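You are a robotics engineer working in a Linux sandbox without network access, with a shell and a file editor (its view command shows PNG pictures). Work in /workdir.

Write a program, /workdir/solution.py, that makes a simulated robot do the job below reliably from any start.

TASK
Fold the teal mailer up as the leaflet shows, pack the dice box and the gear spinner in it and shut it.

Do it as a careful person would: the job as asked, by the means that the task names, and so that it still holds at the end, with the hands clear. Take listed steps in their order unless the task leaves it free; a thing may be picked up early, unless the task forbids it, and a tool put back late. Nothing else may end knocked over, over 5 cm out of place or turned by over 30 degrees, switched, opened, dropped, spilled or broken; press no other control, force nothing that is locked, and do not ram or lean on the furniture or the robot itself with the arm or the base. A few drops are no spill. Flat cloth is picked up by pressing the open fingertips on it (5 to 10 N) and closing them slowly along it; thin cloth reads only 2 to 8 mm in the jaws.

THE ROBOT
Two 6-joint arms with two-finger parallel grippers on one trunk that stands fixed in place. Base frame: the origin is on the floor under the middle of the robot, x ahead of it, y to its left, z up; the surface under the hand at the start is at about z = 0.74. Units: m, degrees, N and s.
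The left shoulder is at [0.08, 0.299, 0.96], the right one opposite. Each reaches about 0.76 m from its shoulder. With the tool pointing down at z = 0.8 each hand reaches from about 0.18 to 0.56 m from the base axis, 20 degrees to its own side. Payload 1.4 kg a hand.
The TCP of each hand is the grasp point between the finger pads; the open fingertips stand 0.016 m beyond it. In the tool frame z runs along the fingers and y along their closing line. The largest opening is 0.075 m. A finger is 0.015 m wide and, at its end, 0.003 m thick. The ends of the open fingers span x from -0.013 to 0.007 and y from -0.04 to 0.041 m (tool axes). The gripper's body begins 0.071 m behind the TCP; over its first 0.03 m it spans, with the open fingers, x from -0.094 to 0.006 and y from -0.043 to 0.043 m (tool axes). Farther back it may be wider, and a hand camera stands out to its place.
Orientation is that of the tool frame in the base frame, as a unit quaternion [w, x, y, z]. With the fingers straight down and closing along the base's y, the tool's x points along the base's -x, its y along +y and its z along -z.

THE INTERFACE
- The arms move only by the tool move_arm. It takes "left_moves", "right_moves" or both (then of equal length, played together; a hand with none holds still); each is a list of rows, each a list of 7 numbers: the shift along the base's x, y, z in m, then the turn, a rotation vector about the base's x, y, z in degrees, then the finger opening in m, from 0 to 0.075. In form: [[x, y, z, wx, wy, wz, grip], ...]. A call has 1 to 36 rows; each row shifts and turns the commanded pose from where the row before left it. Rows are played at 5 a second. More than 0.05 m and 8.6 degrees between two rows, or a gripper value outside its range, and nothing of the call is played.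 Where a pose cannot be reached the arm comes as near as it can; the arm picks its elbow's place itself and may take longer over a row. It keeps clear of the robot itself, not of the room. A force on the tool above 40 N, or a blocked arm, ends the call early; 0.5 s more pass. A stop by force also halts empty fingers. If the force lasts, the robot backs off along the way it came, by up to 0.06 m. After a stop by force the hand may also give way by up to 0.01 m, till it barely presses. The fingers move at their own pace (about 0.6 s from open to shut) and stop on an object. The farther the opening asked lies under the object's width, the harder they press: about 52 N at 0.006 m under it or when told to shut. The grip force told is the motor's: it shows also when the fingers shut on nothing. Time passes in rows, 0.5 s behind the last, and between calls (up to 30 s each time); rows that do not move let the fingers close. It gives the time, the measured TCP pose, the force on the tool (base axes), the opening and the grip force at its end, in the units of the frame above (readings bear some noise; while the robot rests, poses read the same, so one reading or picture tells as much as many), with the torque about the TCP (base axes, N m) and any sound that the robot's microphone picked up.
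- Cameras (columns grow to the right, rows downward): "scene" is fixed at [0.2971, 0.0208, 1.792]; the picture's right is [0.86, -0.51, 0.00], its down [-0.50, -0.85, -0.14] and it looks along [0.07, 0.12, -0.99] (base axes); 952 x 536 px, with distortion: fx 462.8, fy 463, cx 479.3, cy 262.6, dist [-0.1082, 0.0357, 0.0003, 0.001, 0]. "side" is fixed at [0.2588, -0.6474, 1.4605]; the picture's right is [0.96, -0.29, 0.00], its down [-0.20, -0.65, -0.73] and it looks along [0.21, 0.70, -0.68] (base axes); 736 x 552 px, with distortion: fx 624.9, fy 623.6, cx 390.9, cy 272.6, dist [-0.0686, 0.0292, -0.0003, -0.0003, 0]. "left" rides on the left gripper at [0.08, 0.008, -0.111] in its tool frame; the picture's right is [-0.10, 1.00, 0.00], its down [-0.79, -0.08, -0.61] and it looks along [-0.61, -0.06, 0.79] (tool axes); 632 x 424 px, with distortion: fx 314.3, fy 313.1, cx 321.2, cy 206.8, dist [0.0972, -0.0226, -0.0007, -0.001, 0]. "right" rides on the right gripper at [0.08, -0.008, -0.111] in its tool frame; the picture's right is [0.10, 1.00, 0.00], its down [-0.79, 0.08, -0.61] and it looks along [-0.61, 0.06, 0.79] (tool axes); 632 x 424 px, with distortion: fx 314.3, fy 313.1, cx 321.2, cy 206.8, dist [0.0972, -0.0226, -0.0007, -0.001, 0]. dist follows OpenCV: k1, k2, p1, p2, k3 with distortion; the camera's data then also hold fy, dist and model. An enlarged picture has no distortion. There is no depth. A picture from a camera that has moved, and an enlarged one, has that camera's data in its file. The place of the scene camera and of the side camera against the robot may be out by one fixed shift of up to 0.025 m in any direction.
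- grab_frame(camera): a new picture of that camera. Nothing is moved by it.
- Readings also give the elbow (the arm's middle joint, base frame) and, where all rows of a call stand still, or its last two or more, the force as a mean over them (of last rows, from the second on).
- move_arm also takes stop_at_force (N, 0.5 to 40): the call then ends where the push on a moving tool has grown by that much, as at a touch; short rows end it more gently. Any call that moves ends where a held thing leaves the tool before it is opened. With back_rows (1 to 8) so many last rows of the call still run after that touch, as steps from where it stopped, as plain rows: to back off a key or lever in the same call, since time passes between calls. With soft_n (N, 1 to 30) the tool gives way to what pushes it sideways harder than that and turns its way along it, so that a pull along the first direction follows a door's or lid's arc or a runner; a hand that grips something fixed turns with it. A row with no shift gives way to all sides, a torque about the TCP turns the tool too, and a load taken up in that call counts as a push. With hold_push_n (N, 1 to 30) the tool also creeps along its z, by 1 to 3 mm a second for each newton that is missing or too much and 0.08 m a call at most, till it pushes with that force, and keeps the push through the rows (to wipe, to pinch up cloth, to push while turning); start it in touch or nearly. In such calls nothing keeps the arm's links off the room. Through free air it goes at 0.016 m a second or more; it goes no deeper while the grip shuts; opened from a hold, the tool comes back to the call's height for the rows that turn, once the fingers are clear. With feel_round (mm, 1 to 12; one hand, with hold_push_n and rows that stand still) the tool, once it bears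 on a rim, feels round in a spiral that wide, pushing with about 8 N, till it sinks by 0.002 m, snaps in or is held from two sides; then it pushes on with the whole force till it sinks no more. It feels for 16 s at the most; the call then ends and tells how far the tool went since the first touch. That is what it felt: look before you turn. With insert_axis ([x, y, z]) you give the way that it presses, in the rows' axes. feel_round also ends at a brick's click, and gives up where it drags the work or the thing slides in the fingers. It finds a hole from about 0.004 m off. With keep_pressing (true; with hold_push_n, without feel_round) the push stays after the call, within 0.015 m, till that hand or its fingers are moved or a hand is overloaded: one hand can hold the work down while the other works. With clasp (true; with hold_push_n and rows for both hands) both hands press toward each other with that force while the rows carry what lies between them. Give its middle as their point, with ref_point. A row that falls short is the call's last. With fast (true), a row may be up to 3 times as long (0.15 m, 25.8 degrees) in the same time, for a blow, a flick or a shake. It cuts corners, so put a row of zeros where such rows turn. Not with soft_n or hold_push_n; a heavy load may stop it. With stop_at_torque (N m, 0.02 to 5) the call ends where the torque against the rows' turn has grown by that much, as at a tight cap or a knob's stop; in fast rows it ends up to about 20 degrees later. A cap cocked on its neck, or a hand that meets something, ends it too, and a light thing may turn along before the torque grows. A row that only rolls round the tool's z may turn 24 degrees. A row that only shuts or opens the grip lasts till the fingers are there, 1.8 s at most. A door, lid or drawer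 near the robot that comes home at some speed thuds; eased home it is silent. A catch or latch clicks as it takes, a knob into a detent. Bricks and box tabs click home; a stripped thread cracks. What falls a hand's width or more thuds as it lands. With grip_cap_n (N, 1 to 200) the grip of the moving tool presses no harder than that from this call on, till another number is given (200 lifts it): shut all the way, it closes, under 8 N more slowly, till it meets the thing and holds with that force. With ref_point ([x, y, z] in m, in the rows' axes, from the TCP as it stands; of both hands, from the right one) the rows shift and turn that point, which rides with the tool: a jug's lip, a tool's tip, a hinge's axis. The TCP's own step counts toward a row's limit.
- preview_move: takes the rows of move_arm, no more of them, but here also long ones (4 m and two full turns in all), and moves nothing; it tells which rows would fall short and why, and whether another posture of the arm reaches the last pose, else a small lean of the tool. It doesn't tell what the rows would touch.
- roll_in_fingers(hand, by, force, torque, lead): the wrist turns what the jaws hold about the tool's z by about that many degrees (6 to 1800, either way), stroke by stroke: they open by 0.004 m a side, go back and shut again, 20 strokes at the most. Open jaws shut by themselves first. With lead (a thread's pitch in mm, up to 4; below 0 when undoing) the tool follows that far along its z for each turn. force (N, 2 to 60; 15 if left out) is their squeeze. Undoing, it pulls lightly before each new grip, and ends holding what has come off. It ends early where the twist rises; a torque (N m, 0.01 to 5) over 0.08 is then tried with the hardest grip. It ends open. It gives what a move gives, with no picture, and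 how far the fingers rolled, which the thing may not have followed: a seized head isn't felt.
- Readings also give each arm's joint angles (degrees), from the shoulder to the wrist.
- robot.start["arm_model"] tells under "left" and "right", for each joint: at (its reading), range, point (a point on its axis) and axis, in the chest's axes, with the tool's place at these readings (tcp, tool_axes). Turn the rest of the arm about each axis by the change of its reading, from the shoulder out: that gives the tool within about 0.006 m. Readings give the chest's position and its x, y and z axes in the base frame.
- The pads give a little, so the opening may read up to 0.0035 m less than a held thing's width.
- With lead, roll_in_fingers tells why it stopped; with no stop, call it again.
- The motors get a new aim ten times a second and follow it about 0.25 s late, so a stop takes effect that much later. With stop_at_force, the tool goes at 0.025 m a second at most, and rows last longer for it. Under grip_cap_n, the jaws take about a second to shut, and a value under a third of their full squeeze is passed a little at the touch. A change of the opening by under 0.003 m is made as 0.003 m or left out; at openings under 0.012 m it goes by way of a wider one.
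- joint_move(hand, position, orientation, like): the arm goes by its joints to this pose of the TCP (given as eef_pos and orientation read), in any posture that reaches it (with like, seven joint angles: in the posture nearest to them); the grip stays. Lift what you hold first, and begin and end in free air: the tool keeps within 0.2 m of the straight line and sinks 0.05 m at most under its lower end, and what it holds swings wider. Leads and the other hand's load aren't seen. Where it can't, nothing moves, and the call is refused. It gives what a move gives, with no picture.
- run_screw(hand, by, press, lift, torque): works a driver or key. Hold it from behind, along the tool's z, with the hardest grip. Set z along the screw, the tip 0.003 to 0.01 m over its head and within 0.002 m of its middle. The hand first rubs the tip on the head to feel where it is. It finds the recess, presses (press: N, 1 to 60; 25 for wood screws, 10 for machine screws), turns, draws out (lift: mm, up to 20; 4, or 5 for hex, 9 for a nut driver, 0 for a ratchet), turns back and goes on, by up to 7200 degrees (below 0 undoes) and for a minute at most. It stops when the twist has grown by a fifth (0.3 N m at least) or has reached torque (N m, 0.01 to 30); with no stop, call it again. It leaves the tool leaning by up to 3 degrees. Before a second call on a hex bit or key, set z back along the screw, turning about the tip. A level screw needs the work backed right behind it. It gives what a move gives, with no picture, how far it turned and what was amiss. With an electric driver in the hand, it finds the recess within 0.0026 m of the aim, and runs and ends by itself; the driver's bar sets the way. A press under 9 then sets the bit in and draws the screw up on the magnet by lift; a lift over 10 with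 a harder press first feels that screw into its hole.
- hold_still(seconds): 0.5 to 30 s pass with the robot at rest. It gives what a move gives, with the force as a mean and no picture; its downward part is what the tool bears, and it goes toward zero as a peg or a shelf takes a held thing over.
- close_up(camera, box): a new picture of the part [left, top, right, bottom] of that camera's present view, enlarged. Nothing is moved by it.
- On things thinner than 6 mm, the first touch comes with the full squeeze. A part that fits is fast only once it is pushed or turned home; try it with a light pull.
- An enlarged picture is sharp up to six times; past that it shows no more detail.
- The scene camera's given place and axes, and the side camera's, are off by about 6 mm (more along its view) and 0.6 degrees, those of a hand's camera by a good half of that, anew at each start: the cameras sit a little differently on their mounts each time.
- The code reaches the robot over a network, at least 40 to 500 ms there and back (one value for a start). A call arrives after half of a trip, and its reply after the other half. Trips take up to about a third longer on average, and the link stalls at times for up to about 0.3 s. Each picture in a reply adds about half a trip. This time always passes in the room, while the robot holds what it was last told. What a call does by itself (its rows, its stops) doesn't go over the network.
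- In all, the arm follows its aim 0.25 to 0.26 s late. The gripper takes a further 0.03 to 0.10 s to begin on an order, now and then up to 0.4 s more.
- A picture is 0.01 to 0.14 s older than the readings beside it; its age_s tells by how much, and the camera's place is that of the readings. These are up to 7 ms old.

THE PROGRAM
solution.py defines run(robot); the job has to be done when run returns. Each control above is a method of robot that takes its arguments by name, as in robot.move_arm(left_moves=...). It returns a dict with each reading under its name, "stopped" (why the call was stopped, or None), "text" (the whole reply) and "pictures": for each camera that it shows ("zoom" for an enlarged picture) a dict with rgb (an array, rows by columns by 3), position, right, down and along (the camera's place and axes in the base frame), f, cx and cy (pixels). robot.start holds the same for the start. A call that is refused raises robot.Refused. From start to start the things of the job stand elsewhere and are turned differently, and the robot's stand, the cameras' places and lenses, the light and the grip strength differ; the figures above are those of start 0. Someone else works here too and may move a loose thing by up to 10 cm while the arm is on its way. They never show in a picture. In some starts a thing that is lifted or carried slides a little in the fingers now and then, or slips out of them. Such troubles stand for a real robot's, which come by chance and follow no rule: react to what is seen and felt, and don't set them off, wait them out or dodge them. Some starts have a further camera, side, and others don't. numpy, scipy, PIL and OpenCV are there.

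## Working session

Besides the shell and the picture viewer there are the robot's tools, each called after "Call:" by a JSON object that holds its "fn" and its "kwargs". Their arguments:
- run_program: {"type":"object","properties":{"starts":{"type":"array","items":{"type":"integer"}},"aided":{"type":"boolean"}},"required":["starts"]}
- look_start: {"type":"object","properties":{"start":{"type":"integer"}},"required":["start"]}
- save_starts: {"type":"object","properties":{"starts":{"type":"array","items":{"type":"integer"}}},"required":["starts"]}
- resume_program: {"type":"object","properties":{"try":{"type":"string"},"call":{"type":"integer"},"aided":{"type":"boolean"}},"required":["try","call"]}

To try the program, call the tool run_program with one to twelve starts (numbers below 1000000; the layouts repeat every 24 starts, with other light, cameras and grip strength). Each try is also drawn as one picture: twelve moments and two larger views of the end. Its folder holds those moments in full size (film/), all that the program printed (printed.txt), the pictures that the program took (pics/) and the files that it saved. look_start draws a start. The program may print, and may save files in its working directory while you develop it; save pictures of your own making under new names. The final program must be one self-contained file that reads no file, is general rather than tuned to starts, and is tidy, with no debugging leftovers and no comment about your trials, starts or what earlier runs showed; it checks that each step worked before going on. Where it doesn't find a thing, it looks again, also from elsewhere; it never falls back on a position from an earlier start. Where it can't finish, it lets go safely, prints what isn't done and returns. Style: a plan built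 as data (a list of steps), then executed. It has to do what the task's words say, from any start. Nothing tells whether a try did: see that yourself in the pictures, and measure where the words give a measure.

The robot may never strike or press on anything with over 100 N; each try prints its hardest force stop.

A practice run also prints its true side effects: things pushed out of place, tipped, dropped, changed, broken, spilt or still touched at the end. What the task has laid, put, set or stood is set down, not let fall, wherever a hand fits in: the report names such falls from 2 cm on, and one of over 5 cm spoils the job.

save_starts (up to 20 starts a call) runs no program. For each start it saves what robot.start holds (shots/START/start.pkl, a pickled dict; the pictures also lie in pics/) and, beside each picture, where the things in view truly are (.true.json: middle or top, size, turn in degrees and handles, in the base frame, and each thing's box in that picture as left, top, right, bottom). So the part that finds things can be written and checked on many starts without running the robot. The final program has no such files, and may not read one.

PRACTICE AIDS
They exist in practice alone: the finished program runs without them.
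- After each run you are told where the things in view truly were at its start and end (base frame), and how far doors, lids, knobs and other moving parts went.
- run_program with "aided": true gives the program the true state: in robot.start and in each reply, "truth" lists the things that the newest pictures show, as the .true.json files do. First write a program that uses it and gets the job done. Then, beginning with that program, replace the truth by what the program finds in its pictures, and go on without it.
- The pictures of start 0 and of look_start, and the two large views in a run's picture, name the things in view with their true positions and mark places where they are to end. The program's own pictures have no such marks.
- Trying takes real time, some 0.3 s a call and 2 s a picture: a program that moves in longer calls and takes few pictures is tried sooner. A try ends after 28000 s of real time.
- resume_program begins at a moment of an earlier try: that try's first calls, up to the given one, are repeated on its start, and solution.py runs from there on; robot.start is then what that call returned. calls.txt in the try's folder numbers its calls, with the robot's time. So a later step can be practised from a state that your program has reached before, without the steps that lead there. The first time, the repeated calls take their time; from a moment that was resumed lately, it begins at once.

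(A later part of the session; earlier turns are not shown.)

```bash
cd /workdir && sed -n 1,260p dev/steps.py
```

```text
# ---------------------------------------------------------------- folding

REST = at((240, -50, 130), tool(-45, 0, -10))


CORNER = (5, 0, 16)


def press_base(job, side, x, y, width, yaw=0):
    """Hold the mailer down with two fingertips, the hand leaning away toward yaw."""
    lean = tool(yaw, 0, -42)
    job.do({side: [at((x, y, 90), lean, CORNER, width), at((x, y, 12), lean, CORNER)]})
    job.do({side: [at((x, y, 3), lean, CORNER), stay(force=(0, 0, -15), point=CORNER, rows=3)]}, 0.05)


def let_go_base(job, side, yaw=0, away=0):
    lean, place = tool(yaw, 0, -42), job.where(side, CORNER) * [1, 1, 0]
    job.do({side: [stay(point=CORNER), at(place + [0, 0, 12], lean, CORNER), at(place + [*away * np.array(cos_sin(yaw)), 85], lean, CORNER), REST]})


def pinch_up(job, side, edge, outward, upright, roll=24):
    """Pinch a flat flap between its edge and the card behind its crease, and tip it up a little."""
    edge, outward = np.array([*edge, 0.0]), np.array([*outward, 0.0])
    axis = np.cross(outward, [0, 0, 1])
    sign, low = np.sign(upright[:, 1] @ outward), -1 if abs(upright[2, 0]) < 0.05 else 5
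    level, outer, middle = turn(-3.5 * axis) @ upright, (low, 37.5 * sign, 16), (low, -8 * sign, 16)
    start = edge + 4 * outward
    job.do({side: [at(start + [0, 0, 60], level, outer, 75), at(start + [0, 0, 8], level, outer)]})
    job.do({side: [at(start + [0, 0, 1], level, outer), stay(force=(0, 0, -19), point=middle, rows=4)]}, 0.05)
    job.do({side: [stay(45, (0, 0, -19), middle, 5)]}, grip_cap_n=12)
    inner = (low, -sign * (job.arms[HAND[side]].width / MM / 2 + 1.5), 16)
    place = job.where(side, inner) * [1, 1, 0] + [0, 0, 2] - 3 * outward
    raised = turn(roll * axis) @ upright
    job.do({side: [at(place, raised, inner, force=(0, 0, -19), rows=4)]}, 0.2)
    job.do({side: [stay(point=inner), at(place + [0, 0, 25], raised, inner, rows=2), stay(75), at(start + [0, 0, 50], upright, outer)]}, grip_cap_n=200)


def slip_under(job, side, start, end, rotation, pad):
    """Feel for the table with the lower finger, then slide it under a tipped flap, just clear of the table lest it dig in."""
    job.do({side: [at((*start, 10), rotation, pad)]})
    job.do({side: [at((*start, 2), rotation, pad), stay(force=(0, 0, -4), point=pad, rows=2)]}, 0.05)
    z = job.where(side, pad)[2] + 2.2
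    job.note(f"table at {z - 2.2:.1f}")
    job.do({side: [at((*start, z), rotation, pad, rows=2), at((*end, z), rotation, pad)]}, 0.04)
    job.note(f"under {job.where(side, pad).round(1)}")


def drag(job, tracks):
    """Slide what lies under the shut fingertips of one or both hands along tracks in the base frame."""
    down, along, up = {}, {}, {}
    for side, track in tracks.items():
        track = np.array(track) / MM
        back = (job.arms[HAND[side]].points[0] / MM - track)[:, :2]
        far = np.linalg.norm(back, axis=1).max()
        lean = tool(np.degrees(np.arctan2(back[3, 1], back[3, 0])), 0, -np.clip((far - 400) / 4.5, 15, 42))
        ahead = np.gradient(track, axis=0)
        ahead /= np.linalg.norm(ahead, axis=1)[:, None] + 1
        down[HAND[side]] = [at(track[0] + [0, 0, z], lean, CORNER, 0) for z in (70, 10)]
        along[HAND[side]] = [at(track[0], lean, CORNER), stay(force=(0, 0, -9), point=CORNER, rows=2)]
        along[HAND[side]] += [at(p, lean, CORNER, force=4 * a - [0, 0, 9]) for p, a in zip(track[1:], ahead[1:])]
        up[HAND[side]] = [stay(point=CORNER, rows=2), at(track[-1] + [0, 0, 70], lean, CORNER)]
    job.move(down, 0.2)
    job.move(along, 0.08)
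    job.move(up)


def stage(side, x, y, skew):
    """A pose of the mailer with its lid away from the robot, but for a skew toward this side."""
    return lying(x, -side * y, -90 - side * skew)


def off_stage(job):
    """The shift and the turn that the flat blank lacks for its back wall to be folded."""
    miss = gap(stage(job.lead, 0.385, 0.045, 31), job.pose)
    return miss[:2], np.degrees(miss[5])


def arrange(job, side):
    """Shift or swivel the flat blank toward its place. The fingertips slip a little, so they go a little farther."""
    shift, angle = off_stage(job)
    x, y = job.pose[:2, 3]
    if abs(angle) > 20:
        shift = np.zeros(2) if 0.33 < x < 0.45 and abs(y) < 0.08 else np.array([0.42 - x, -y])
    length = np.linalg.norm(shift)
    if length > (0.012 if abs(angle) < 8 else 0.03):
        spots = {1 if 2 * y + shift[1] < 0 else -1: np.zeros(2)}
        target = nudged(job.pose, np.r_[shift, 0, 0, 0, 0] * min(1.2 + 0.01 / length, 0.12 / length))
    else:
        angle = np.clip(1.25 * angle + 5 * np.sign(angle), -70, 70)
        right = 95 * MM * np.array(cos_sin(-90 - yaw_of(job.pose) - angle / 2))
        spots, target = {1: right, -1: -right}, job.pose @ frame(turn([0, 0, angle]))
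    drag(job, {s: [apply(blend(job.pose, target, t), [*spot, CARD]) for t in np.linspace(0, 1, 7)] for s, spot in spots.items()})
    job.stand_back()
    job.pose = search_mailer(job.look("scene"), blend(job.pose, target, 0.8), job.angles, range(-32, 33, 4))[0]


def tip_wing(job, side):
    pinch_up(job, side, (123.5, 172), (1, 0), tool(-90, 0, -10), 18)


def tip_front(job, side):
    pinch_up(job, side, (30, -112.2), (0, -1), tool(0, 0, -20), 20)


def tip_side(job, side):
    pinch_up(job, side, (209.6, -24), (1, 0), tool(-90, 0, -10), 24)


WING_GRIP = (90, 168, 1.3), turn([0, 0, 20]) @ turn([0, 90, 0]) @ tool(-90)


def raise_back(job, side):
    press_base(job, -side, 5, -36, 55, -65)
    spatula, lower = turn([0, 0, 20]) @ turn([0, 65, 0]) @ tool(-90), (-1, -15, 16)
    job.do({side: [at((150, 188, 30), spatula, lower, 30)]})
    slip_under(job, side, (135, 184), (90, 168), spatula, lower)
    job.do({side: [at(*WING_GRIP, grip=0, rows=5, on=folded("right wing", back=3, lid=2, wing=22))]})
    job.note("shut")

    def swing(angle, along=0, down=0):
        c, s = cos_sin(angle)
        way = at(*WING_GRIP, on=folded("right wing", back=angle, lid=np.interp(angle, [0, 90, 115, 145], [2, 0, -10, -35]), wing=np.interp(angle, [20, 60], [22, 0])))
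        way.force = along * np.array([0, -s, c]) - [0, 0, down]
        way.point = inverse(way.pose)[:3] @ folded("back", back=angle) @ [0.057, 0.1125, 0, 1]
        return way

    job.do({side: [swing(a, a / 30) for a in (*range(10, 91, 10), 75, 60, 48)]}, 0.08)
    job.note("half")
    let_go_base(job, -side, -65)
    job.pose = stage(side, 0.435, -0.02, 24)
    job.do({side: [swing(50)]}, 0.08)
    job.note("carried")
    press_base(job, -side, 5, -36, 55, -65)
    job.do({side: [swing(a, a / 30) for a in range(60, 101, 10)] + [swing(114, 3, 4)]}, 0.08)
    job.note("117")
    let_go_base(job, -side, -65, 50)
    job.note("free")
    job.do({side: [swing(a, 0, 8) for a in (130, 145)]}, 0.08)
    job.call("hold_still", seconds=5)
    job.note("over")
    job.do({side: [swing(a, 0, (a - 80) / 15) for a in range(130, 79, -10)]}, 0.1)
    job.note("back")
    job.pose = stage(side, 0.44, 0, 0)
    job.do({side: [swing(80)]}, 0.08)
    job.note("there")
    job.do({side: [stay(40, rows=3), at((150, 190, 1.3), WING_GRIP[1], on=folded("lid", back=80)), at((220, 20, 130), tool(-20, 0, -50)), REST]})
    job.note("done")


class Push:
    """A fingertip that turns a flap about its crease, pushing square to it with as much force as it takes."""

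    def __init__(self, job, side, name, spot, rotation, point, **angles):
        self.job, self.side, self.point, self.force = job, side, point, 2.0
        self.rotation = rotation if callable(rotation) else lambda angle: rotation
        flat = job.panel(side, name, **{**angles, name.replace(" ", "_"): 0})
        hinge, axis = crease_line(full(name))
        self.axis, self.normal = flat[:3, :3] @ axis, flat[:3, 2]
        spot = np.multiply([*spot, 0], MM)
        hinge = hinge + axis * (axis @ (spot - hinge))
        self.hinge, self.lever = apply(flat, hinge) / MM, flat[:3, :3] @ (spot - hinge) / MM

    def way(self, angle, force=0):
        place = self.hinge + turn(self.axis * angle) @ self.lever
        return at(place, self.rotation(angle), self.point, force=force * turn(self.axis * (angle - 12)) @ self.normal)

    def felt(self):
        """The flap's angle, from where the fingertip is."""
        arm = self.job.where(self.side, self.point) - self.hinge
        return (np.degrees(np.arctan2(np.cross(self.lever, arm) @ self.axis, self.lever @ arm)) + 90) % 360 - 90

    def to(self, end, most=9, step=18):
        angle = self.felt()
        for _ in range(int((end - angle) / step) + 5):
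            goal = min(angle + step, end)
            self.job.do({self.side: [self.way((angle + goal) / 2, self.force), self.way(goal, self.force)]}, 0.08)
            before, angle = angle, self.felt()
            self.job.trace(self, goal, angle)
            if angle > end - 3 or (self.force >= most and angle < before + 2):
                break
            self.force = float(np.clip(self.force + 0.15 * (goal - angle), 1, most))
        return angle

    def ease(self, end):
        """The ways that let the flap spring back slowly."""
        start = self.felt()
        return [self.way(start + t * (end - start), self.force * max(0, 1 - 1.3 * t)) for t in np.linspace(0.2, 1, 5)]


def raise_front(job, side):
    scoop, pad = tool(22, 42), (-1, 13, 16)
    job.do({side: [at((26, -128, 25), scoop, pad, 26)]})
    press_base(job, -side, 14, 24, 0)
    slip_under(job, side, (26, -121), (26, -102), scoop, pad)
    push = Push(job, side, "front", (26, -99), lambda angle: tool(22, np.interp(angle, [70, 130], [42, 52])), pad)
    push.to(146, 7)
    job.call("hold_still", seconds=10)
    job.note("over")
    job.do({side: push.ease(72) + [at((30, -92, 75), scoop, pad), at((30, -120, 110), tool(0, 20), pad), REST]}, 0.12)
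    let_go_base(job, -side)
    job.note("done")


def fold_ear(job, side, end):
    """Push the ear at the back (end 1) or front (end -1) round, low down; it springs back to about square."""
    if end > 0:
        lean = turning([15, 90, 160], [tool(-100, -46), tool(-105, -46), tool(-135, -46)])
    else:
        lean = turning([15, 75, 160], [turn([22, 0, 0]) @ tool(0, 0, -44), tool(10, 0, -44), tool(32, 0, -44)])
    first = lean(0)
    push = Push(job, side, "back ear" if end > 0 else "front ear", (118, 65.5 * end), lean, TIP)
    behind = push.hinge + push.lever - 17 * push.normal * [1, 1, 0]
    job.do({side: [at(behind + [35, 0, 70], first, grip=0), at(behind + [35, 0, 10], first), at(behind, first)]})
    job.note("behind")
    push.to(164, 4, 24)
    job.call("hold_still", seconds=2)
    job.note("round")
    job.do({side: push.ease(60) + [at((135, 25 * end, 25), lean(75)), at((175, 10 * end, 90), lean(75))]}, 0.12)
    job.note("eased")


def front_grip(angle, height=46, **more):
    """The fingers astride the front wall, the hand leaning to its own side."""
    return at((30, -51.5 - height, 1.35), turn([90, 0, 0]) @ tool(0, 0, -40), on=folded("front", front=angle), **more)


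WORKPLACE = stage(1, 0.412, 0, 0)


def carry(job, side):
    """Slide the mailer to where both hands reach all of it, by its front wall."""
    now = job.angle("front")
    job.do({side: [front_grip(now, 110, grip=45), front_grip(now, 70)]})
    job.do({side: [front_grip(now), stay(0, rows=5)]}, 0.08)
    job.pose = WORKPLACE
    job.do({side: [front_grip(now)]}, 0.08)
    job.do({side: [stay(45, rows=3), front_grip(now, 110), REST]})
    job.note("carried")


def fold_ears(job, side):
    press_base(job, -side, 10, 0, 40)
    for end in (1, -1):
        fold_ear(job, side, end)
    job.do({side: [REST]})
    let_go_base(job, -side)
    job.note("ears")


def on_wall(outer, top, inner, reach, y=-10):
    """A spot on the outside of the inner wall and the way into the wall, with the side's creases at these angles."""
    wall = folded("inner", outer=outer, top=top, inner=inner)
    return apply(wall, np.array([reach, y, 0]) * MM) / MM, wall[:3, 2]


def raise_side(job, side, hold):
    scoop, pad = tool(-90, -42, -10), (-1, -39, 16)
    job.do({side: [at((228, -22, 30), scoop, pad, 75)]})
```

```bash
cd /workdir && sed -n 261,480p dev/steps.py
```

```text
    hold()
    slip_under(job, side, (219, -22), (200, -22), scoop, pad)
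    arc = [on_wall(a, 0, 0, reach, y) for a, reach, y in ((12, 194, -18), (25, 185, -10), (40, 165, -5), (50, 138, 0))]
    job.do({side: [at(spot, scoop, pad, force=1.5 * inward) for spot, inward in arc]}, 0.1)
    job.note("up")
    push = Push(job, side, "outer", (138, 0), scoop, pad)
    push.to(104, 8, 14)
    job.call("hold_still", seconds=3)
    job.note("stop")
    job.do({side: push.ease(45) + [at((175, -10, 115), scoop, pad)]}, 0.12)
    job.note("rest")


def ear_grip(angle, out=0, **more):
    """The fingers astride the back ear, leaning away from the lid."""
    way = at((111 + 0.6 * out, 85 + 0.8 * out, 1.35), turn([-90, 0, 0]) @ tool(0, 0, -38), on=folded("back ear", back=angle, back_ear=90), **more)
    if way.force.any():
        way.point = apply(inverse(way.pose), np.array([80, 41, 0]) * MM)
    return way


def hold_back(job, side):
    """Set the back wall upright by its ear and hold the mailer down there."""
    now = job.angle("back")
    job.do({side: [ear_grip(now, 80, grip=40), ear_grip(now, 35)]})
    job.do({side: [ear_grip(now), stay(0, rows=5)]}, 0.08)
    job.do({side: [ear_grip(angle, force=(0, 0, -force)) for angle, force in zip(np.linspace(now, 86, 4), (3, 6, 9, 12))]}, 0.05)
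    job.angles["back"] = 86
    job.note("back held")


def let_go_back(job, side):
    job.do({side: [stay(rows=2), stay(30, rows=3), ear_grip(86, 70), REST]})


def shut_front(job, side):
    lean = tool(-45, 0, -33)
    push = Push(job, side, "front", (40, -95), lean, TIP)
    start = job.angle("front") - 15
    job.do({side: [at((60, -88, 90), lean, grip=0), push.way(start)]})
    push.to(100, 4)
    job.do({side: push.ease(65) + [at((70, -85, 100), lean)]}, 0.1)
    job.note("front shut")


def roll_side(job, side):
    def pusher(angles, force, reach=191):
        spot, inward = on_wall(*angles, reach)
        return at(spot, tool(-90, -42, -20), (-1, 39, 16), 75, force * inward)

    def pinch(angles, height, force, reach=195):
        (x, y, z), inward = on_wall(*angles, reach)
        width = np.hypot(85 - x, z - height)
        lean = np.degrees(np.arctan2(z - height, 85 - x))
        return at((x, y, z), tool(-90, -lean, -25), (-1, width / 2 + 1.5, 16), width, force * inward)

    job.do({side: [at((215, -10, 130), tool(-90, -42, -20), (-1, 39, 16), 75), pusher((37, 0, 0), 0)]})
    job.do({side: [pusher(a, 1.5) for a in ((45, 5, 10), (60, 12, 15), (75, 15, 18), (85, 20, 20))]}, 0.1)
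    job.note("again")
    job.do({side: [pusher(a, 2.5) for a in ((85, 40, 22), (85, 55, 22))]}, 0.08)
    job.note("bent")
    for angles, height in (((88, 62, 25), 38), ((90, 75, 28), 35), ((90, 88, 35), 30), ((90, 90, 50), 26), ((90, 90, 65), 21), ((90, 90, 80), 18)):
        job.do({side: [pinch(angles, height, 2)]}, 0.05)
        job.note(f"rolled{sum(angles)}")
    job.do({side: [at((79.85, -10, 16), ASTRIDE, grip=0, rows=5)]})
    job.note("shut")
    job.do({side: [stay(rows=3), at((79.85, -10, 13), ASTRIDE, force=(0, 0, -12), rows=8), stay(force=(0, 0, -12), rows=2)]}, grip_cap_n=8)
    job.note("slid")
    job.do({side: [stay(rows=2), stay(35, rows=3), at((79.85, -40, 100), ASTRIDE), REST]}, grip_cap_n=200)
    job.note("side")


ASTRIDE = tool(-90, 0, -25)


def click_side(job, side):
    """Press on the inner edge of the wall's top, which drives the tab into its slot."""
    lean = tool(0, 10, 6)
    job.do({side: [at((76, -25, 100), lean, grip=0), at((76, -10, 72), lean)]})
    job.do({side: [at((76, -10, 63), lean), stay(force=(0, 0, -10), rows=4)]}, 0.05)
    job.note("pressed")
    job.do({side: [stay(rows=2), at((76, -20, 100), lean), REST]})


def side_grip(out=0, **more):
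    return at((79.85, -14 - 0.7 * out, 42 + 0.7 * out), tool(-90, 0, -42), **more)


def hold_side(job, side):
    job.do({side: [side_grip(55, grip=35)]})
    job.do({side: [side_grip(), stay(rows=2), stay(0, rows=5), stay(force=(0, 0, -13), rows=2)]}, 0.1)
    job.note("side held")


def let_go_side(job, side):
    job.do({side: [stay(rows=2), stay(35, rows=3), side_grip(55), REST]})


def first_side(job, side):
    raise_side(job, side, lambda: press_base(job, -side, 25, 0, 0))
    shut_front(job, side)
    let_go_base(job, -side)
    hold_back(job, -side)
    roll_side(job, side)
    let_go_back(job, -side)
    click_side(job, side)


def second_side(job, side):
    raise_side(job, side, lambda: hold_side(job, -side))
    roll_side(job, side)
    let_go_side(job, -side)


def twist_wing(job, side):
    """Take the wing by its faces and turn it about its crease."""
    def grip(angle, out=0, **more):
        return at((100 + 0.75 * out, 170 + 0.65 * out, 1.35), turn([-90, 0, 0]) @ tool(0, 0, -50), on=job.panel(side, "wing", wing=angle), **more)

    now = job.angle("wing", side) + 15
    job.do({side: [grip(now, 90, grip=40), grip(now, 40)]})
    job.do({side: [grip(now), stay(0, rows=5)]}, 0.08)
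    job.note("gripped")
    job.do({side: [grip(angle) for angle in np.linspace(now, 112, 7)[1:]]})
    job.note("twisted")
    job.do({side: [grip(angle) for angle in (95, 78, 62)] + [stay(35, rows=3), grip(62, 60)]})
    job.note("let go")


def flatten_wing(job, side):
    """Sweep the wing on with the front finger while the other one comes to back the lid, and squeeze it flat."""
    tilt = job.panel(side, "lid") @ inverse(folded("lid", back=90))
    lean = tool(0, 0, -70)

    def sweep(angle, reach=40, force=0):
        c, s = cos_sin(angle)
        width = np.interp(angle, [60, 85, 105, 120, 140, 160], [40, 58, 48, 38, 27, 14])
        return at((72.1 + reach * c, 51.5 - reach * s, 118), lean, (-1, width / 2 + 1.5, 16), width, (-force, 0, 0), on=tilt)

    job.do({side: [sweep(45, 90), sweep(35, 45)]})
    job.note("behind")
    job.do({side: [sweep(angle, force=1.5) for angle in range(60, 166, 15)]}, 0.06)
    job.note("round")
    job.do({side: [at((34, 50, 118), lean, grip=0, rows=4, on=tilt)]})
    job.call("hold_still", seconds=3)
    job.note("flat")
    job.do({side: [sweep(angle) for angle in range(160, 69, -15)] + [sweep(45, 80), REST]}, 0.1)
    job.note("wing")


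def twist_tuck(job, side):
    def grip(lid, tuck, out=0, **more):
        return at((15 + 0.7 * out, 243 + 0.7 * out, 1.35), turn([-90, 0, 0]) @ tool(0, 0, -46), on=job.panel(side, "tuck", lid=lid, tuck=tuck), **more)

    lid, now = job.angle("lid"), job.angle("tuck") + 15
    job.do({side: [grip(lid, now, 100, grip=45), grip(lid, now, 45)]})
    job.do({side: [grip(lid, now), stay(0, rows=5)]}, 0.08)
    job.note("gripped")
    job.do({side: [grip(*angles) for angles in np.linspace((lid, now), (-48, 115), 8)[1:]]})
    job.call("hold_still", seconds=5)
    job.note("twisted")
    job.do({side: [grip(*angles) for angles in np.linspace((-48, 115), (-5, 62), 5)[1:]] + [stay(35, rows=3), grip(-5, 62, 70), REST]})
    job.note("tuck")


def press_side(job, side):
    """Hold the mailer down on the top of a side wall, clear of the lid's way."""
    lean = tool(0, 0, -62)
    job.do({side: [at((120, -5, 95), lean, CORNER, 55), at((81.5, -5, 72), lean, CORNER)]})
    job.do({side: [at((81.5, -5, 64), lean, CORNER), stay(force=(0, 0, -14), point=CORNER, rows=3)]}, 0.05)
    job.note("side pressed")


def close_lid(job, side):
    """With a fingertip on the tuck and the other on the lid, bend the tuck in and lead it behind the front wall."""
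    def astride(lid, tuck, on_tuck, on_lid, near=28, slack=0):
        flap, top = job.panel(side, "tuck", lid=lid, tuck=tuck), job.panel(side, "lid", lid=lid)
        roll = max(5, lid + tuck / 2 - 90)
        across, depth = near * np.array(cos_sin(lid + tuck - 90 - roll))
        width = across + max(depth, 0) * np.tan(np.radians(max(lid - roll, 0))) + slack
        spot = apply(flap, np.array([0, 212.1 + near, 0]) * MM) / MM
        return at(spot, turn([roll, 0, 0]) @ tool(0, 0, -40), (3, width / 2 + 1, 16), width, on_tuck * flap[:3, 2] + on_lid * top[:3, 2])

    def pressing(lid, force):
        top = job.panel(side, "lid", lid=lid)
        return at(apply(top, np.array([0, 186, 0]) * MM) / MM, tool(0, 15, -40), (3, -31, 16), 60, force * top[:3, 2])

    lid, tuck = job.angle("lid"), job.angle("tuck")
    first = astride(lid, tuck - 12, 0, 0, slack=20)
    job.do({side: [at((130, -10, 220), tool(0, 8, -40), grip=40), Way(frame(None, (0, 0, 0.04)) @ first.pose, first.grip)]})
    job.do({side: [first]}, 0.08)
    job.note("above")
    for step in ((lid + 8, tuck + 5, 1, 0, 28, 15), (6, 78, 2, 0, 28, 8), (18, 88, 2.5, 0.7), (30, 97, 2.5, 1.5), (42, 107, 2.5, 2), (50, 113, 3, 2.5), (59, 113, 3, 2.5), (67, 110, 3, 3), (73, 104, 2, 3)):
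        job.do({side: [astride(*step)]}, 0.05)
        job.note(f"lid{step[0]:.0f}")
    for step in ((76, 3), (83, 5), (90, 8), (90, 14)):
        job.do({side: [pressing(*step)]}, 0.05)
        job.note(f"press{step[1]:.0f}")
    job.do({side: [stay(rows=2), at((30, -30, 130), tool(0, 15, -40)), REST]})
    job.note("closed")


def fold_wing(job, side):
    hold_side(job, -side)
    twist_wing(job, side)
    flatten_wing(job, side)
    let_go_side(job, -side)


def fold_tuck(job, side):
    hold_side(job, -side)
    twist_tuck(job, side)
    let_go_side(job, -side)


def shut(job, side):
    press_side(job, -side)
    close_lid(job, side)
    job.do({-side: [stay(point=CORNER, rows=2), at((130, -5, 100), tool(0, 0, -62)), REST]})
```

```bash
cd /workdir && cat dev/items.py dev/plan.py dev/dbg.py
```

```text
# ---------------------------------------------------------------- learning the robot's errors

ASIDE = [{HAND[side]: [at((x, -y * side, z), tool(180, 0, pitch), grip=75)] for side in HAND}
         for x, y, z, pitch in ((280, 470, 950, 0), (450, 480, 1010, -20), (400, 250, 1010, -20), (290, 250, 950, 0))]


def fit_view(view, pose, reaches=(20, 14, 10, 6, 4, 3, 2, 2)):
    """Correct a view's pose by the flat blank at pose; gives how many rim points fit and how many there are."""
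    flat = dict.fromkeys(CREASES, 0.0)
    view.pose = pose @ inverse(search_mailer(view, pose, flat, range(-12, 13, 4))[0]) @ view.pose
    return fit_shape([view], pose, flat, [1e-6] * 6, dict.fromkeys(CREASES, 1e-3), [[0.05] * 3 + [0.1] * 3], reaches)[3].sum(1)


def find_blank(job):
    """The flat blank's pose as the scene camera shows it."""
    flat = dict.fromkeys(CREASES, 0.0)
    for hands in ASIDE:
        job.move(hands, 0.3)
        pose = search_mailer(job.look("scene"), job.pose, flat, range(0, 360, 4))[0]
        view = job.look("scene", around(pose, flat, 25))
        pose, _, _, counts = fit_shape([view], pose, flat, POSE_SPREAD, dict.fromkeys(CREASES, 1e-3), [VIEW_SPREAD * 1e-3], (12, 8, 6, 4, 3))
        if counts[0].sum() > 60:
            return lying(*pose[:2, 3], yaw_of(pose)), view
    raise Trouble("the flat mailer is not to be seen")


def sight_blank(job, side, chance):
    """Look at the blank with one hand from many postures; gives the sightings for calibrate."""
    arm, home, sights = job.arms[HAND[side]], Way(job.arms[HAND[side]].pose), []
    for _ in range(20000):
        R = tool(180 + 35 * side + chance.uniform(-90, 90), chance.uniform(-35, 35), chance.uniform(-40, 15))
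        T = frame(R, job.pose[:3, 3] + [chance.uniform(-0.15, 0.12), -side * chance.uniform(-0.08, 0.2), chance.uniform(0.1, 0.18)])
        eye, sight = apply(T, [0.08, 0, -0.111]), R @ [-0.5, 0, 0.86]
        aimed = np.linalg.norm(eye + sight * (TABLE - eye[2]) / sight[2] - apply(job.pose, [0, 0.05, 0])) < 0.1
        if aimed and T[0, 3] < 0.55 and job.reaches(arm.side, [T]):
            job.move({arm.side: [Way(T)]}, 0.25)
            view = job.look(arm.side)
            fitting, shown = fit_view(view, job.pose)
            if fitting > max(60, 0.7 * shown):
                sights.append((view, arm.q, arm.heading, arm.goal + arm.push - arm.q))
            if len(sights) == 11:
                break
    job.move({arm.side: [home]}, 0.25)
    if len(sights) < 6:
        raise Trouble(f"the {arm.side} hand's camera does not make out the flat mailer")
    views, _, headings, lags = zip(*sights)
    arm.mount = fit_mount(views, arm.mount)[0]
    for j, (heading, lag) in enumerate(zip(np.transpose(headings), np.transpose(lags))):
        A = np.c_[np.ones(len(lag)), heading]
        middle, half = np.linalg.solve(A.T @ A + np.eye(2), A.T @ lag + [0, arm.lead[1, j]])
        arm.lead[:, j] = middle + np.array([-1, 1]) * max(half, 0.001)
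    return [(arm.side, q, heading, 0, inverse(job.pose) @ view.pose @ inverse(arm.mount)) for view, q, heading, _ in sights]


def survey(job, side):
    """Find the blank, and learn from pictures of it where the hands and the scene camera truly are."""
    job.pose, chance = find_blank(job)[0], np.random.default_rng(1)
    sightings = sight_blank(job, -1, chance) + sight_blank(job, 1, chance)
    again, view = find_blank(job)
    if np.abs(gap(again, job.pose) * [1, 1, 1, 0.2, 0.2, 0.2]).max() > 2 * MM:
        raise Trouble("the mailer has been moved")
    poses = [job.pose]
    misses = calibrate(job.arms, sightings, poses)
    job.note(f"calibrated {(misses.std(0) * 1000).round(1)}")
    job.pose, job.lead = poses[0], 1 if poses[0][1, 1] < 0 else -1
    view.pose = job.pose @ inverse(again) @ view.pose
    fit_shape([view], job.pose, job.angles, [1e-6] * 6, dict.fromkeys(CREASES, 1e-3), [[0.02] * 3 + [0.01] * 3], (6, 4, 3, 2, 2))
    job.scene, job.surveyed = view.pose, True


# ---------------------------------------------------------------- the things to pack

class Item:
    """A thing to pack: its outline and height in mm, and how strongly a pixel has its colour."""

    def __init__(self, name, outline, height, colour, least):
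        self.name, self.height, self.colour, self.least = name, height, colour, least
        self.corners = np.array([(x, y, z) for x, y in outline for z in (0, height)]) * MM
        self.width = 2 * max(y for _, y in outline)
        self.round = len(outline) > 4

    def blobs(self, view, z):
        """The hulls, in pixels, of the patches of its colour that are about its size."""
        mask = ((self.colour(*np.moveaxis(view.smooth, 2, 0)) > self.least) & (view.free > 0)).astype("u1")
        scale = view.f[0] * MM / abs(view.pose[2, 3] - z)
        mask = cv2.morphologyEx(mask, cv2.MORPH_CLOSE, np.ones((int(4 * scale) * 2 + 3,) * 2, "u1"))
        hulls = [cv2.convexHull(c)[:, 0].astype(float) for c in cv2.findContours(mask, cv2.RETR_EXTERNAL, cv2.CHAIN_APPROX_SIMPLE)[0]]
        areas = [cv2.contourArea(view.on_level(h, z)[:, :2].astype("f4")) / MM ** 2 if len(h) > 2 else 0 for h in hulls]
        return [h for area, h in sorted(zip(areas, hulls), key=lambda pair: -pair[0]) if 700 < area < 9000]

    def fit(self, view, stack, z=TABLE):
        """Its pose in a view, standing at height z, by the reach of its outline in all directions; None if it is not there."""
        ways = np.array([cos_sin(a) for a in range(0, 360, 10)])
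        top = z + self.height * MM
        for hull in self.blobs(view, top):
            spots = view.on_level(hull, top)[:, :2]
            reach, farthest = (spots @ ways.T).max(0), (spots @ ways.T).argmax(0)
            whole = cv2.erode(view.free, np.ones((7, 7)))[hull[farthest, 1].astype(int), hull[farthest, 0].astype(int)] > 0
            whole &= first_hit(stack, view.pose[:3, 3], view.on_level(view.project(np.c_[spots[farthest] + 4 * MM * ways, np.full(len(ways), top)]), top + 0.012)) > 1

            def misses(p):
                corners = apply(frame(turn([0, 0, p[2]]), [p[0] * MM, p[1] * MM, z]), self.corners)
                miss = ((view.on_level(view.project(corners), top)[:, :2] @ ways.T).max(0) - reach) / MM
                return np.where(whole, miss, np.minimum(miss, 0))

            middle = (spots.min(0) + spots.max(0)) / 2 / MM
            best = min((least_squares(misses, [*middle, yaw], loss="cauchy", diff_step=1e-4) for yaw in ((45,) if self.round else (30, 90, 150))), key=lambda r: r.cost)
            if (np.abs(best.fun[whole]) < 2.5).sum() >= 15:
                return frame(turn([0, 0, best.x[2]]), [*best.x[:2] * MM, z])
        return None


DICE = Item("dice box", [(-42, -23), (42, -23), (42, 23), (-42, 23)], 18, lambda r, g, b: np.minimum(b - g, 3 * (r - g)) / (b + g + 12), 0.06)
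SPINNER = Item("gear spinner", [26 * np.array(cos_sin(a)) for a in range(0, 360, 15)], 16, lambda r, g, b: np.minimum(r - g, r - b) / (r + g + 12), 0.16)
ITEM = {1: DICE, -1: SPINNER}


def sight_item(job, item, camera, near):
    """Its pose in an enlarged picture of the place, which is kept as where it was last seen."""
    view = job.look(camera, near + 0.09 * np.array([(1, 0, 0), (-1, 0, 0), (0, 1, 0), (0, -1, 0)]))
    job.places[item.name] = item.fit(view, panel_stack(job.pose, job.angles), TABLE + CARD * is_inside(job, near))
    return job.places[item.name]


def is_inside(job, place):
    return bool((np.abs(apply(inverse(job.pose), place)[:2]) < [0.07, 0.05]).all())


def find_item(job, item):
    """Where it was last seen; failing that, look for it from above and with the hands' cameras, the hands at one place after another."""
    for hands in (None, *ASIDE):
        if job.places.get(item.name) is None and hands:
            job.move(hands, 0.3)
        for camera in job.lenses:
            if job.places.get(item.name) is not None:
                return job.places[item.name]
            view = job.look(camera)
            for hull in item.blobs(view, TABLE)[:4]:
                middle = view.on_level(hull, TABLE).mean(0)
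                if 0.15 < middle[0] < 0.8 and abs(middle[1]) < 0.7 and sight_item(job, item, camera, middle) is not None:
                    return job.places[item.name]
    raise Trouble(f"the {item.name} is not to be seen")


def holding(pose, yaw, pitch, back=0, up=0, **more):
    """The waypoint that has a thing at pose between the fingers, or lies so many mm back along the fingers and up from there."""
    R = tool(yaw, 0, pitch)
    place = pose[:3, 3] / MM + [0, 0, 4 + up] + 5 * np.array([*cos_sin(yaw), 0]) - back * R[:, 2]
    return at(place, R, CORNER, **more)


def pick(job, side, item, pitches):
    """Take hold of it; gives the hand's yaw and pitch."""
    arm, pose = job.arms[HAND[side]], find_item(job, item)
    for _ in range(6):
        home = np.degrees(np.arctan2(*(arm.points[0] - pose[:3, 3])[1::-1]))
        yaws = home + np.array([0, 30, -30, 60, -60]) if item.round else yaw_of(pose) + np.array([0, 180])
        yaws = sorted(yaws, key=lambda yaw: -cos_sin(yaw - home)[0])
        grasps = ((yaw, pitch) for pitch in pitches for yaw in yaws if job.reaches(arm.side, [holding(pose, yaw, pitch, back).pose for back in (65, 0)]))
        yaw, pitch = next(grasps, (None, None))
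        if yaw is None:
            toward = np.array([0.4, -0.3 * side, TABLE]) - pose[:3, 3]
            drag(job, {side: [apply(pose, [0, 0, item.height * MM]) + t * toward / np.linalg.norm(toward) for t in np.linspace(0, 0.09, 7)]})
            seen = job.places[item.name] = None
        else:
            job.move({arm.side: [holding(pose, yaw, pitch, 65, grip=75)]}, 0.25)
            seen = sight_item(job, item, arm.side, pose[:3, 3])
        if seen is None:
            job.stand_back()
            pose = find_item(job, item)
            continue
        moved, pose = np.linalg.norm(gap(seen, pose)[:2]), seen
        swivel = 0 if item.round else (yaw_of(seen) - yaw + 90) % 180 - 90
        job.note(f"{item.name} moved {moved / MM:.1f} {swivel:.1f} grasp {yaw:.0f} {pitch}")
        if moved < 0.015 and abs(swivel) < 12:
            job.move({arm.side: [holding(pose, yaw + swivel, pitch, 25), holding(pose, yaw + swivel, pitch)]}, 0.08)
            job.move({arm.side: [stay(0, rows=2)]}, grip_cap_n=15)
            if abs(arm.width / MM - item.width + 1) < 4.5:
                job.places[item.name] = None
                job.move({arm.side: [holding(pose, yaw + swivel, pitch, up=16)]}, 0.08)
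                return yaw + swivel, pitch
            job.move({arm.side: [stay(75, rows=3), holding(pose, yaw + swivel, pitch, 65)]})
    raise Trouble(f"the {item.name} cannot be taken hold of")


def bring(job, side, item, ways, speed):
    arm = job.arms[HAND[side]]
    if not job.move({arm.side: ways}, speed) or arm.width / MM < item.width - 8:
        raise Trouble(f"the {item.name} has slipped from the fingers")


def park(job, side):
    """Set a thing down to the side, out of the way of the folding."""
    item, arm = ITEM[side], job.arms[HAND[side]]
    yaw, pitch = pick(job, side, item, (-20, -5, -32, -42, 12))
    spot = lying(0.42, -0.46 * side, 0)
    x, y, _ = arm.pose[:3, 3]
    bring(job, side, item, [holding(lying(max(x, 0.37), y, 0), yaw, pitch, up=16), holding(spot, 180, pitch, up=16)], 0.15)
    job.move({arm.side: [holding(spot, 180, pitch, force=(0, 0, -2)), stay(force=(0, 0, -2), rows=2)]}, 0.05)
    job.move({arm.side: [stay(75, rows=4), holding(spot, 180, pitch, 65)]}, grip_cap_n=200)
    sight_item(job, item, arm.side, spot[:3, 3])


PACKED = {DICE: (23, 5), SPINNER: (-19, 14)}


def pack(job, side):
    """Set a thing down in the mailer."""
    item, arm = ITEM[side], job.arms[HAND[side]]
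    yaw, pitch = pick(job, side, item, (-22, -30))
    lifted = Way(frame(None, (0, 0, 0.07)) @ arm.pose)
    yaw, (x, y) = yaw_of(job.pose) - 90, PACKED[item]
    above = job.pose @ frame(None, (x * MM, min(y, 1 if item is DICE else y) * MM, CARD))
    bring(job, side, item, [lifted, holding(above, yaw, pitch, up=80)], 0.15)
    job.note("above")
    bring(job, side, item, [holding(above, yaw, pitch, up=6)], 0.06)
    spot = job.pose @ frame(None, (x * MM, y * MM, CARD))
    job.move({arm.side: [holding(spot, yaw, pitch, up=2), holding(spot, yaw, pitch, force=(0, 0, -2), rows=3)]}, 0.05)
    job.note("down")
    job.move({arm.side: [stay(item.width + 4, rows=4), holding(spot, yaw, pitch, up=30)]}, 0.08, grip_cap_n=200)
    if item is SPINNER:
        lean = tool(-90, 0, -22)
        job.do({side: [at((-22, y, 36), lean, grip=0), at((-22, y, 9), lean), at((4, y, 9), lean), at((-4, y, 40), lean), at((0, 0, 100), lean)]}, 0.06)
    else:
        job.move({arm.side: [holding(spot, yaw, pitch, up=100)]})
    job.note("packed")


def is_parked(job, side):
    x, y, _ = find_item(job, ITEM[side])[:3, 3]
    return x > 0.2 and abs(y) > 0.43


def is_packed(job, side):
    x, y, _ = apply(inverse(job.pose), find_item(job, ITEM[side])[:3, 3]) / MM
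    job.note(f"item at {x:.0f} {y:.0f}")
    return abs(x) < 55 and abs(y) < 30


# ---------------------------------------------------------------- the plan

def angles_within(**ranges):
    return lambda job, side: all(low <= job.angle(name, side) <= high for name, (low, high) in ranges.items())


def is_arranged(job, side):
    shift, angle = off_stage(job)
    return np.linalg.norm(shift) < 0.012 and abs(angle) < 4


def is_at_workplace(job, side):
    miss = gap(WORKPLACE, job.pose)
    return -0.014 < miss[0] < 0.006 and abs(miss[1]) < 0.02 and abs(np.degrees(miss[5])) < 4


Step = namedtuple("Step", "what act side done expected tries", defaults=({}, 3))
RIGHT, LEFT, LEADING = 1, -1, 0
WALLED = {"outer": (90, 6), "top": (92, 3), "inner": (87, 6), "front_ear": (90, 1), "back_ear": (90, 1), "front": (88, 6), "back": (88, 6)}

PLAN = [
    Step("find the flat mailer", survey, RIGHT, lambda job, side: job.surveyed),
    Step("set the gear spinner aside", park, LEFT, is_parked),
    Step("set the dice box aside", park, RIGHT, is_parked),
    Step("turn the flat mailer toward the hands", arrange, LEADING, is_arranged, tries=16),
    Step("tip a wing up", tip_wing, LEADING, angles_within(wing=(7, 90)), {"wing": (10, 7)}, 5),
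    Step("fold the back wall up", raise_back, LEADING, angles_within(back=(60, 95)), {"back": (72, 12), "lid": (0, 10), "wing": (5, 10), "tuck": (0, 4)}),
    Step("tip the front wall up", tip_front, RIGHT, angles_within(front=(7, 95)), {"front": (10, 6)}, 5),
    Step("fold the front wall up", raise_front, RIGHT, angles_within(front=(70, 95)), {"front": (80, 10), "back": (72, 8), "left_front_ear": (-4, 5), "right_front_ear": (-4, 5)}),
    Step("draw the mailer nearer", carry, LEFT, is_at_workplace),
    *(Step(f"fold the {HAND[side]} ears in", fold_ears, side, angles_within(front_ear=(80, 120), back_ear=(80, 120)),
           {"front_ear": (92, 12), "back_ear": (92, 12), "front": (80, 8), "back": (72, 8)}) for side in (LEFT, RIGHT)),
    *(step for side, fold in ((RIGHT, first_side), (LEFT, second_side)) for step in (
        Step("draw the mailer nearer", carry, -side, is_at_workplace),
        Step(f"tip the {HAND[side]} wall up", tip_side, side, angles_within(inner=(7, 95)), {"inner": (10, 6), "top": (0, 2), "outer": (0, 2)}, 5),
        Step(f"fold the {HAND[side]} wall up and roll it in", fold, side, angles_within(outer=(83, 100)), WALLED))),
    Step("draw the mailer nearer", carry, LEFT, is_at_workplace),
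    Step("pack the gear spinner", pack, LEFT, is_packed),
    Step("pack the dice box", pack, RIGHT, is_packed),
    *(Step(f"fold the {HAND[side]} wing", fold_wing, side, angles_within(wing=(84, 125)), {"wing": (98, 12), "lid": (-5, 8)}) for side in (RIGHT, LEFT)),
    Step("fold the tuck flap", fold_tuck, LEFT, angles_within(tuck=(50, 100)), {"tuck": (62, 10), "lid": (-15, 10)}),
    Step("shut the lid", shut, LEFT, angles_within(lid=(86, 100)), {"lid": (91, 6), "tuck": (88, 1), "left_wing": (100, 1), "right_wing": (100, 1)}),
]


def carry_out(job, step):
    """Try a step until it is seen to be done."""
    side = step.side or job.lead
    for _ in range(step.tries):
        if step.done(job, side):
            return True
        job.note(f"== {step.what}")
        step.act(job, side)
        for name, (angle, spread) in step.expected.items():
            job.expect(side, spread, **{name: angle})
        job.see()
    return step.done(job, side)

import pickle, os, time, glob
from PIL import Image
np.set_printoptions(precision=4, suppress=True, linewidth=200)
LOG=open('log.txt','w') if __name__!='offline' else None
def log(*a):
    LOG.write(' '.join(str(x) for x in a)+'\n'); LOG.flush()
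def short(n): return ''.join(w[0] for w in n.split()) if ' ' in n else n
def show(a): return ' '.join(f'{short(k)}={v:.0f}' for k,v in a.items() if abs(v)>1.5)
def true_angles(truth):
    return {t['name'][12:].replace(' wall top',' top').replace(' wall','').replace('lid wing','wing').replace('tuck flap','tuck'):t['now'] for t in truth if 'now' in t}
def fine_truth(truth):
    m=[t for t in truth if t['name']=='teal mailer']
    if not m: return None
    m=m[0]; R=turn([0,0,m['yaw']])[:2,:2]
    ref={'right outer wall':(83.2,0),'left outer wall':(-83.2,0),'front wall':(0,-51.5),'back wall':(0,51.5)}
    A=[(0,0)]; B=[m['centre'][:2]]
    for t in truth:
        if t['name'][12:] in ref: A.append(np.array(ref[t['name'][12:]])*MM); B.append(t['pivot'][:2])
    A=np.array(A,float); B=np.array(B,float); a=(A-A.mean(0))@R.T; c=B-B.mean(0)
    d=(a[:,0]*c[:,1]-a[:,1]*c[:,0]).sum()/((a*a).sum()+0.01); R=turn([0,0,m['yaw']+np.degrees(d)])
    return frame(R,[*(B.mean(0)-R[:2,:2]@A.mean(0)),0.74])
STD=('stops so far','time','left_','right_','chest','left joints allow','right joints allow','taken')
class Spy:
    def __init__(s,robot,n=0): s._r=robot; s.start=robot.start; s.Refused=robot.Refused; s.n=n; s.truth=robot.start.get('truth',[]); s.t=0
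    def __getattr__(s,name):
        def f(**kw):
            r=getattr(s._r,name)(**kw); s.n+=1; s.truth=r.get('truth',s.truth); s.t=r.get('time',s.t)
            ex=[l for l in r['text'].split('\n') if not l.startswith(STD) and name not in('close_up',) and not(name=='preview_move' and 'every row' in l)]
            if ex or r['stopped']: log('   !!',s.n,name,r['stopped'] or '',' / '.join(ex)[:300])
            return r
        return f
def pack(o):
    if type(o).__module__==Rig.__module__: return {'__cls':type(o).__name__,'d':pack(o.__dict__)}
    if isinstance(o,dict): return {k:pack(v) for k,v in o.items()}
    if isinstance(o,(list,tuple)): return type(o)(pack(v) for v in o)
    return o
def unpack(o):
    if isinstance(o,dict) and '__cls' in o:
        c=globals()[o['__cls']]; x=c.__new__(c); x.__dict__.update(unpack(o['d'])); return x
    if isinstance(o,dict): return {k:unpack(v) for k,v in o.items()}
    if isinstance(o,(list,tuple)): return type(o)(unpack(v) for v in o)
    return o
class Dev(Job):
    nsnap=0; snaps=(); D=None; override=False; verbose=True; k=0
    def call(s,name,**kw):
        r=Rig.call(s,name,**kw); s.known={**getattr(s,'known',{}),**true_angles(s.robot.truth)}; s.save(); return r
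    def save(s):
        os.makedirs('ck',exist_ok=True)
        pickle.dump((s.robot.n,s.robot.truth,pack({k:v for k,v in s.__dict__.items() if k not in('robot','fixed','reply','snaps','lenses','shots')})),open(f'ck/{s.robot.n}.pkl','wb'))
    def look(s,*a,**k):
        v=Job.look(s,*a,**k); X=fine_truth(s.robot.truth)
        s.shots=getattr(s,'shots',[])[-2:]+[dict(png=cv2.imencode('.png',v.rgb)[1],f=v.f,c=v.c,dist=v.dist,pose=v.pose,bodies=[b for a in s.arms.values() for b in a.bodies()],T=X)]; return v
    def see(s):
        before=(s.pose,dict(s.angles),dict(s.spreads)); t=time.time()
        try: Job.see(s)
        finally:
            Ts=[x['T'] for x in s.shots if x['T'] is not None]
            if Ts and s.D is None: s.D=s.pose@inverse(Ts[0]); log('D',(gap(s.pose,Ts[0])*1000).round(1))
            T=s.D@Ts[0] if Ts else s.pose; A={c:s.known.get(c,s.angles[c]) for c in CREASES}
            pickle.dump((s.shots,before,T,A),open(f'see{s.robot.n:04d}.pkl','wb'))
        e=gap(s.pose,T); old=s.__dict__.setdefault('seen',{}); big=np.abs(e*[1e3,1e3,0,0,0,100]).max()>2
        txt=' '.join(f"{short(c)}={A[c]:.0f}"+(f"({s.angles[c]-A[c]:+.0f})" if abs(s.angles[c]-A[c])>2.5 else '') for c in CREASES if abs(A[c]-old.get(c,0))>2.5 or abs(s.angles[c]-A[c])>2.5); old.update(A)
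        log(f"[{s.robot.n}] {s.robot.t:.0f}s SEE {T[0,3]*1000:.0f},{T[1,3]*1000:.0f},{yaw_of(T):.0f}"+(f" ERR({e[0]*1000:.1f},{e[1]*1000:.1f},{np.degrees(e[5]):.1f})" if big else ''),txt)
        if s.override: s.pose,s.angles=T,A
        s.save()
    def note(s,tag):
        if s.D is None or tag[:2]=='==': return log(f'[{s.robot.n}]',tag)
        T=fine_truth(s.robot.truth); D=np.eye(4) if T is None else inverse(s.pose)@s.D@T; m=[t for t in s.robot.truth if t['name']=='teal mailer']
        F=lambda h:(s.arms[h].force@s.pose[:3,:3]).round(0)
        now=true_angles(s.robot.truth); old=s.__dict__.setdefault('told',{}); ch={k:v for k,v in now.items() if abs(v-old.get(k,0))>0.9}; old.update(ch); V=lambda v:','.join(str(int(round(x))) for x in v); H=''
        for sd,h in HAND.items():
            p=s.where(sd)
            if np.abs(p-old.get(h,0)).max()>2 and p[0]<225: H+=f" {h[0].upper()}({V(p)}) F({V(F(h))}) w{s.arms[h].width/MM:.0f}"; old[h]=p
        z=[(round(t['centre'][2]*1000-741),t['tilt']) for t in m]
        log(f"\n[{s.robot.n}] {s.robot.t:.0f}s {tag}: {' '.join(f'{short(k)}={v:.0f}' for k,v in ch.items())} | d{V([*D[:2,3]/MM,turn_of(D[:3,:3])[2]])}{'' if z==[(0,0)] else z}{H}")
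        for t,*a in s.snaps:
            if t==tag: s.snap(*a)
    def trace(s,p,goal,angle):
        v=s.where(p.side,p.point)-p.hinge; LOG.write(f'{goal:.0f}>{angle:.0f} f{p.force:.1f} r{np.linalg.norm(np.cross(v,p.axis)):.0f}; ')
    def snap(s,cam,p=(0,0,50),half=170):
        s.nsnap+=1
        if cam in SIDES: r=s.call('grab_frame',camera=cam); rgb=r['pictures'][cam]['rgb']
        else:
            v=s.lenses[cam]; P=apply(s.pose,np.array(p)*MM); u=v.project(P); hp=half*MM*v.f[0]/np.linalg.norm(P-v.pose[:3,3]); H,W=v.rgb.shape[:2]
            r=s.call('close_up',camera=cam,box=[int(max(0,u[0]-hp)),int(max(0,u[1]-hp*.75)),int(min(W,u[0]+hp)),int(min(H,u[1]+hp*.75))]); rgb=r['pictures']['zoom']['rgb']
        Image.fromarray(rgb).save(f's{s.nsnap:02d}.png'); LOG.write(f'snap{s.nsnap} ')
def resume(robot,run,n):
    d=glob.glob(f'/workdir/runs/{run}*')[0]; s0=pickle.load(open(f'/workdir/shots/{int(d.split("start")[-1])}/start.pkl','rb'))
    s=Dev(type('R',(),{'start':s0}))
    m=max(k for k in (int(os.path.basename(f)[:-4]) for f in glob.glob(d+'/ck/*.pkl')) if k<=n)
    _,truth,st=pickle.load(open(f'{d}/ck/{m}.pkl','rb')); s.__dict__.update(unpack(st))
    s.robot=Spy(robot,n); s.robot.truth=truth; s.nsnap=0; s.lenses.update({c:View(p) for c,p in s0['pictures'].items()if c=='scene'})
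    return s
def go(j,a=None,b=None):
    idx=lambda w:[i for i,x in enumerate(PLAN) if w in x.what][0]
    for j.k in range(j.k if a is None else idx(a),len(PLAN) if b is None else idx(b)+1):
        if not carry_out(j,PLAN[j.k]): return log('FAILED',PLAN[j.k].what)
    log('DONE')
def place(x,y,yaw): return frame(turn([0,0,yaw]),[x,y,TABLE])
def spring(b,h):
    "force the tool exerts (mailer axes), from the joint lag"
    a=b.arms[h]; qc,_=a.solve(a.aim,a.q); tau=(qc-a.q-a.push)*a.STIFFNESS; T,J=a.jacobian(a.q); Jp=J[:3]+np.cross(J[3:].T,0.016*T[:3,2]).T
    w=1/np.array([.3,.8,.6,.05,.06,.05]); return (np.linalg.lstsq(Jp.T*w[:,None],tau*w,rcond=None)[0]@b.pose[:3,:3]).round(1)

def guard(f):
    def g(robot):
        import traceback
        try: f(robot)
        except Exception as e: log('CRASH',repr(e),[(x.name,x.lineno) for x in traceback.extract_tb(e.__traceback__)][1:])
    return g
```

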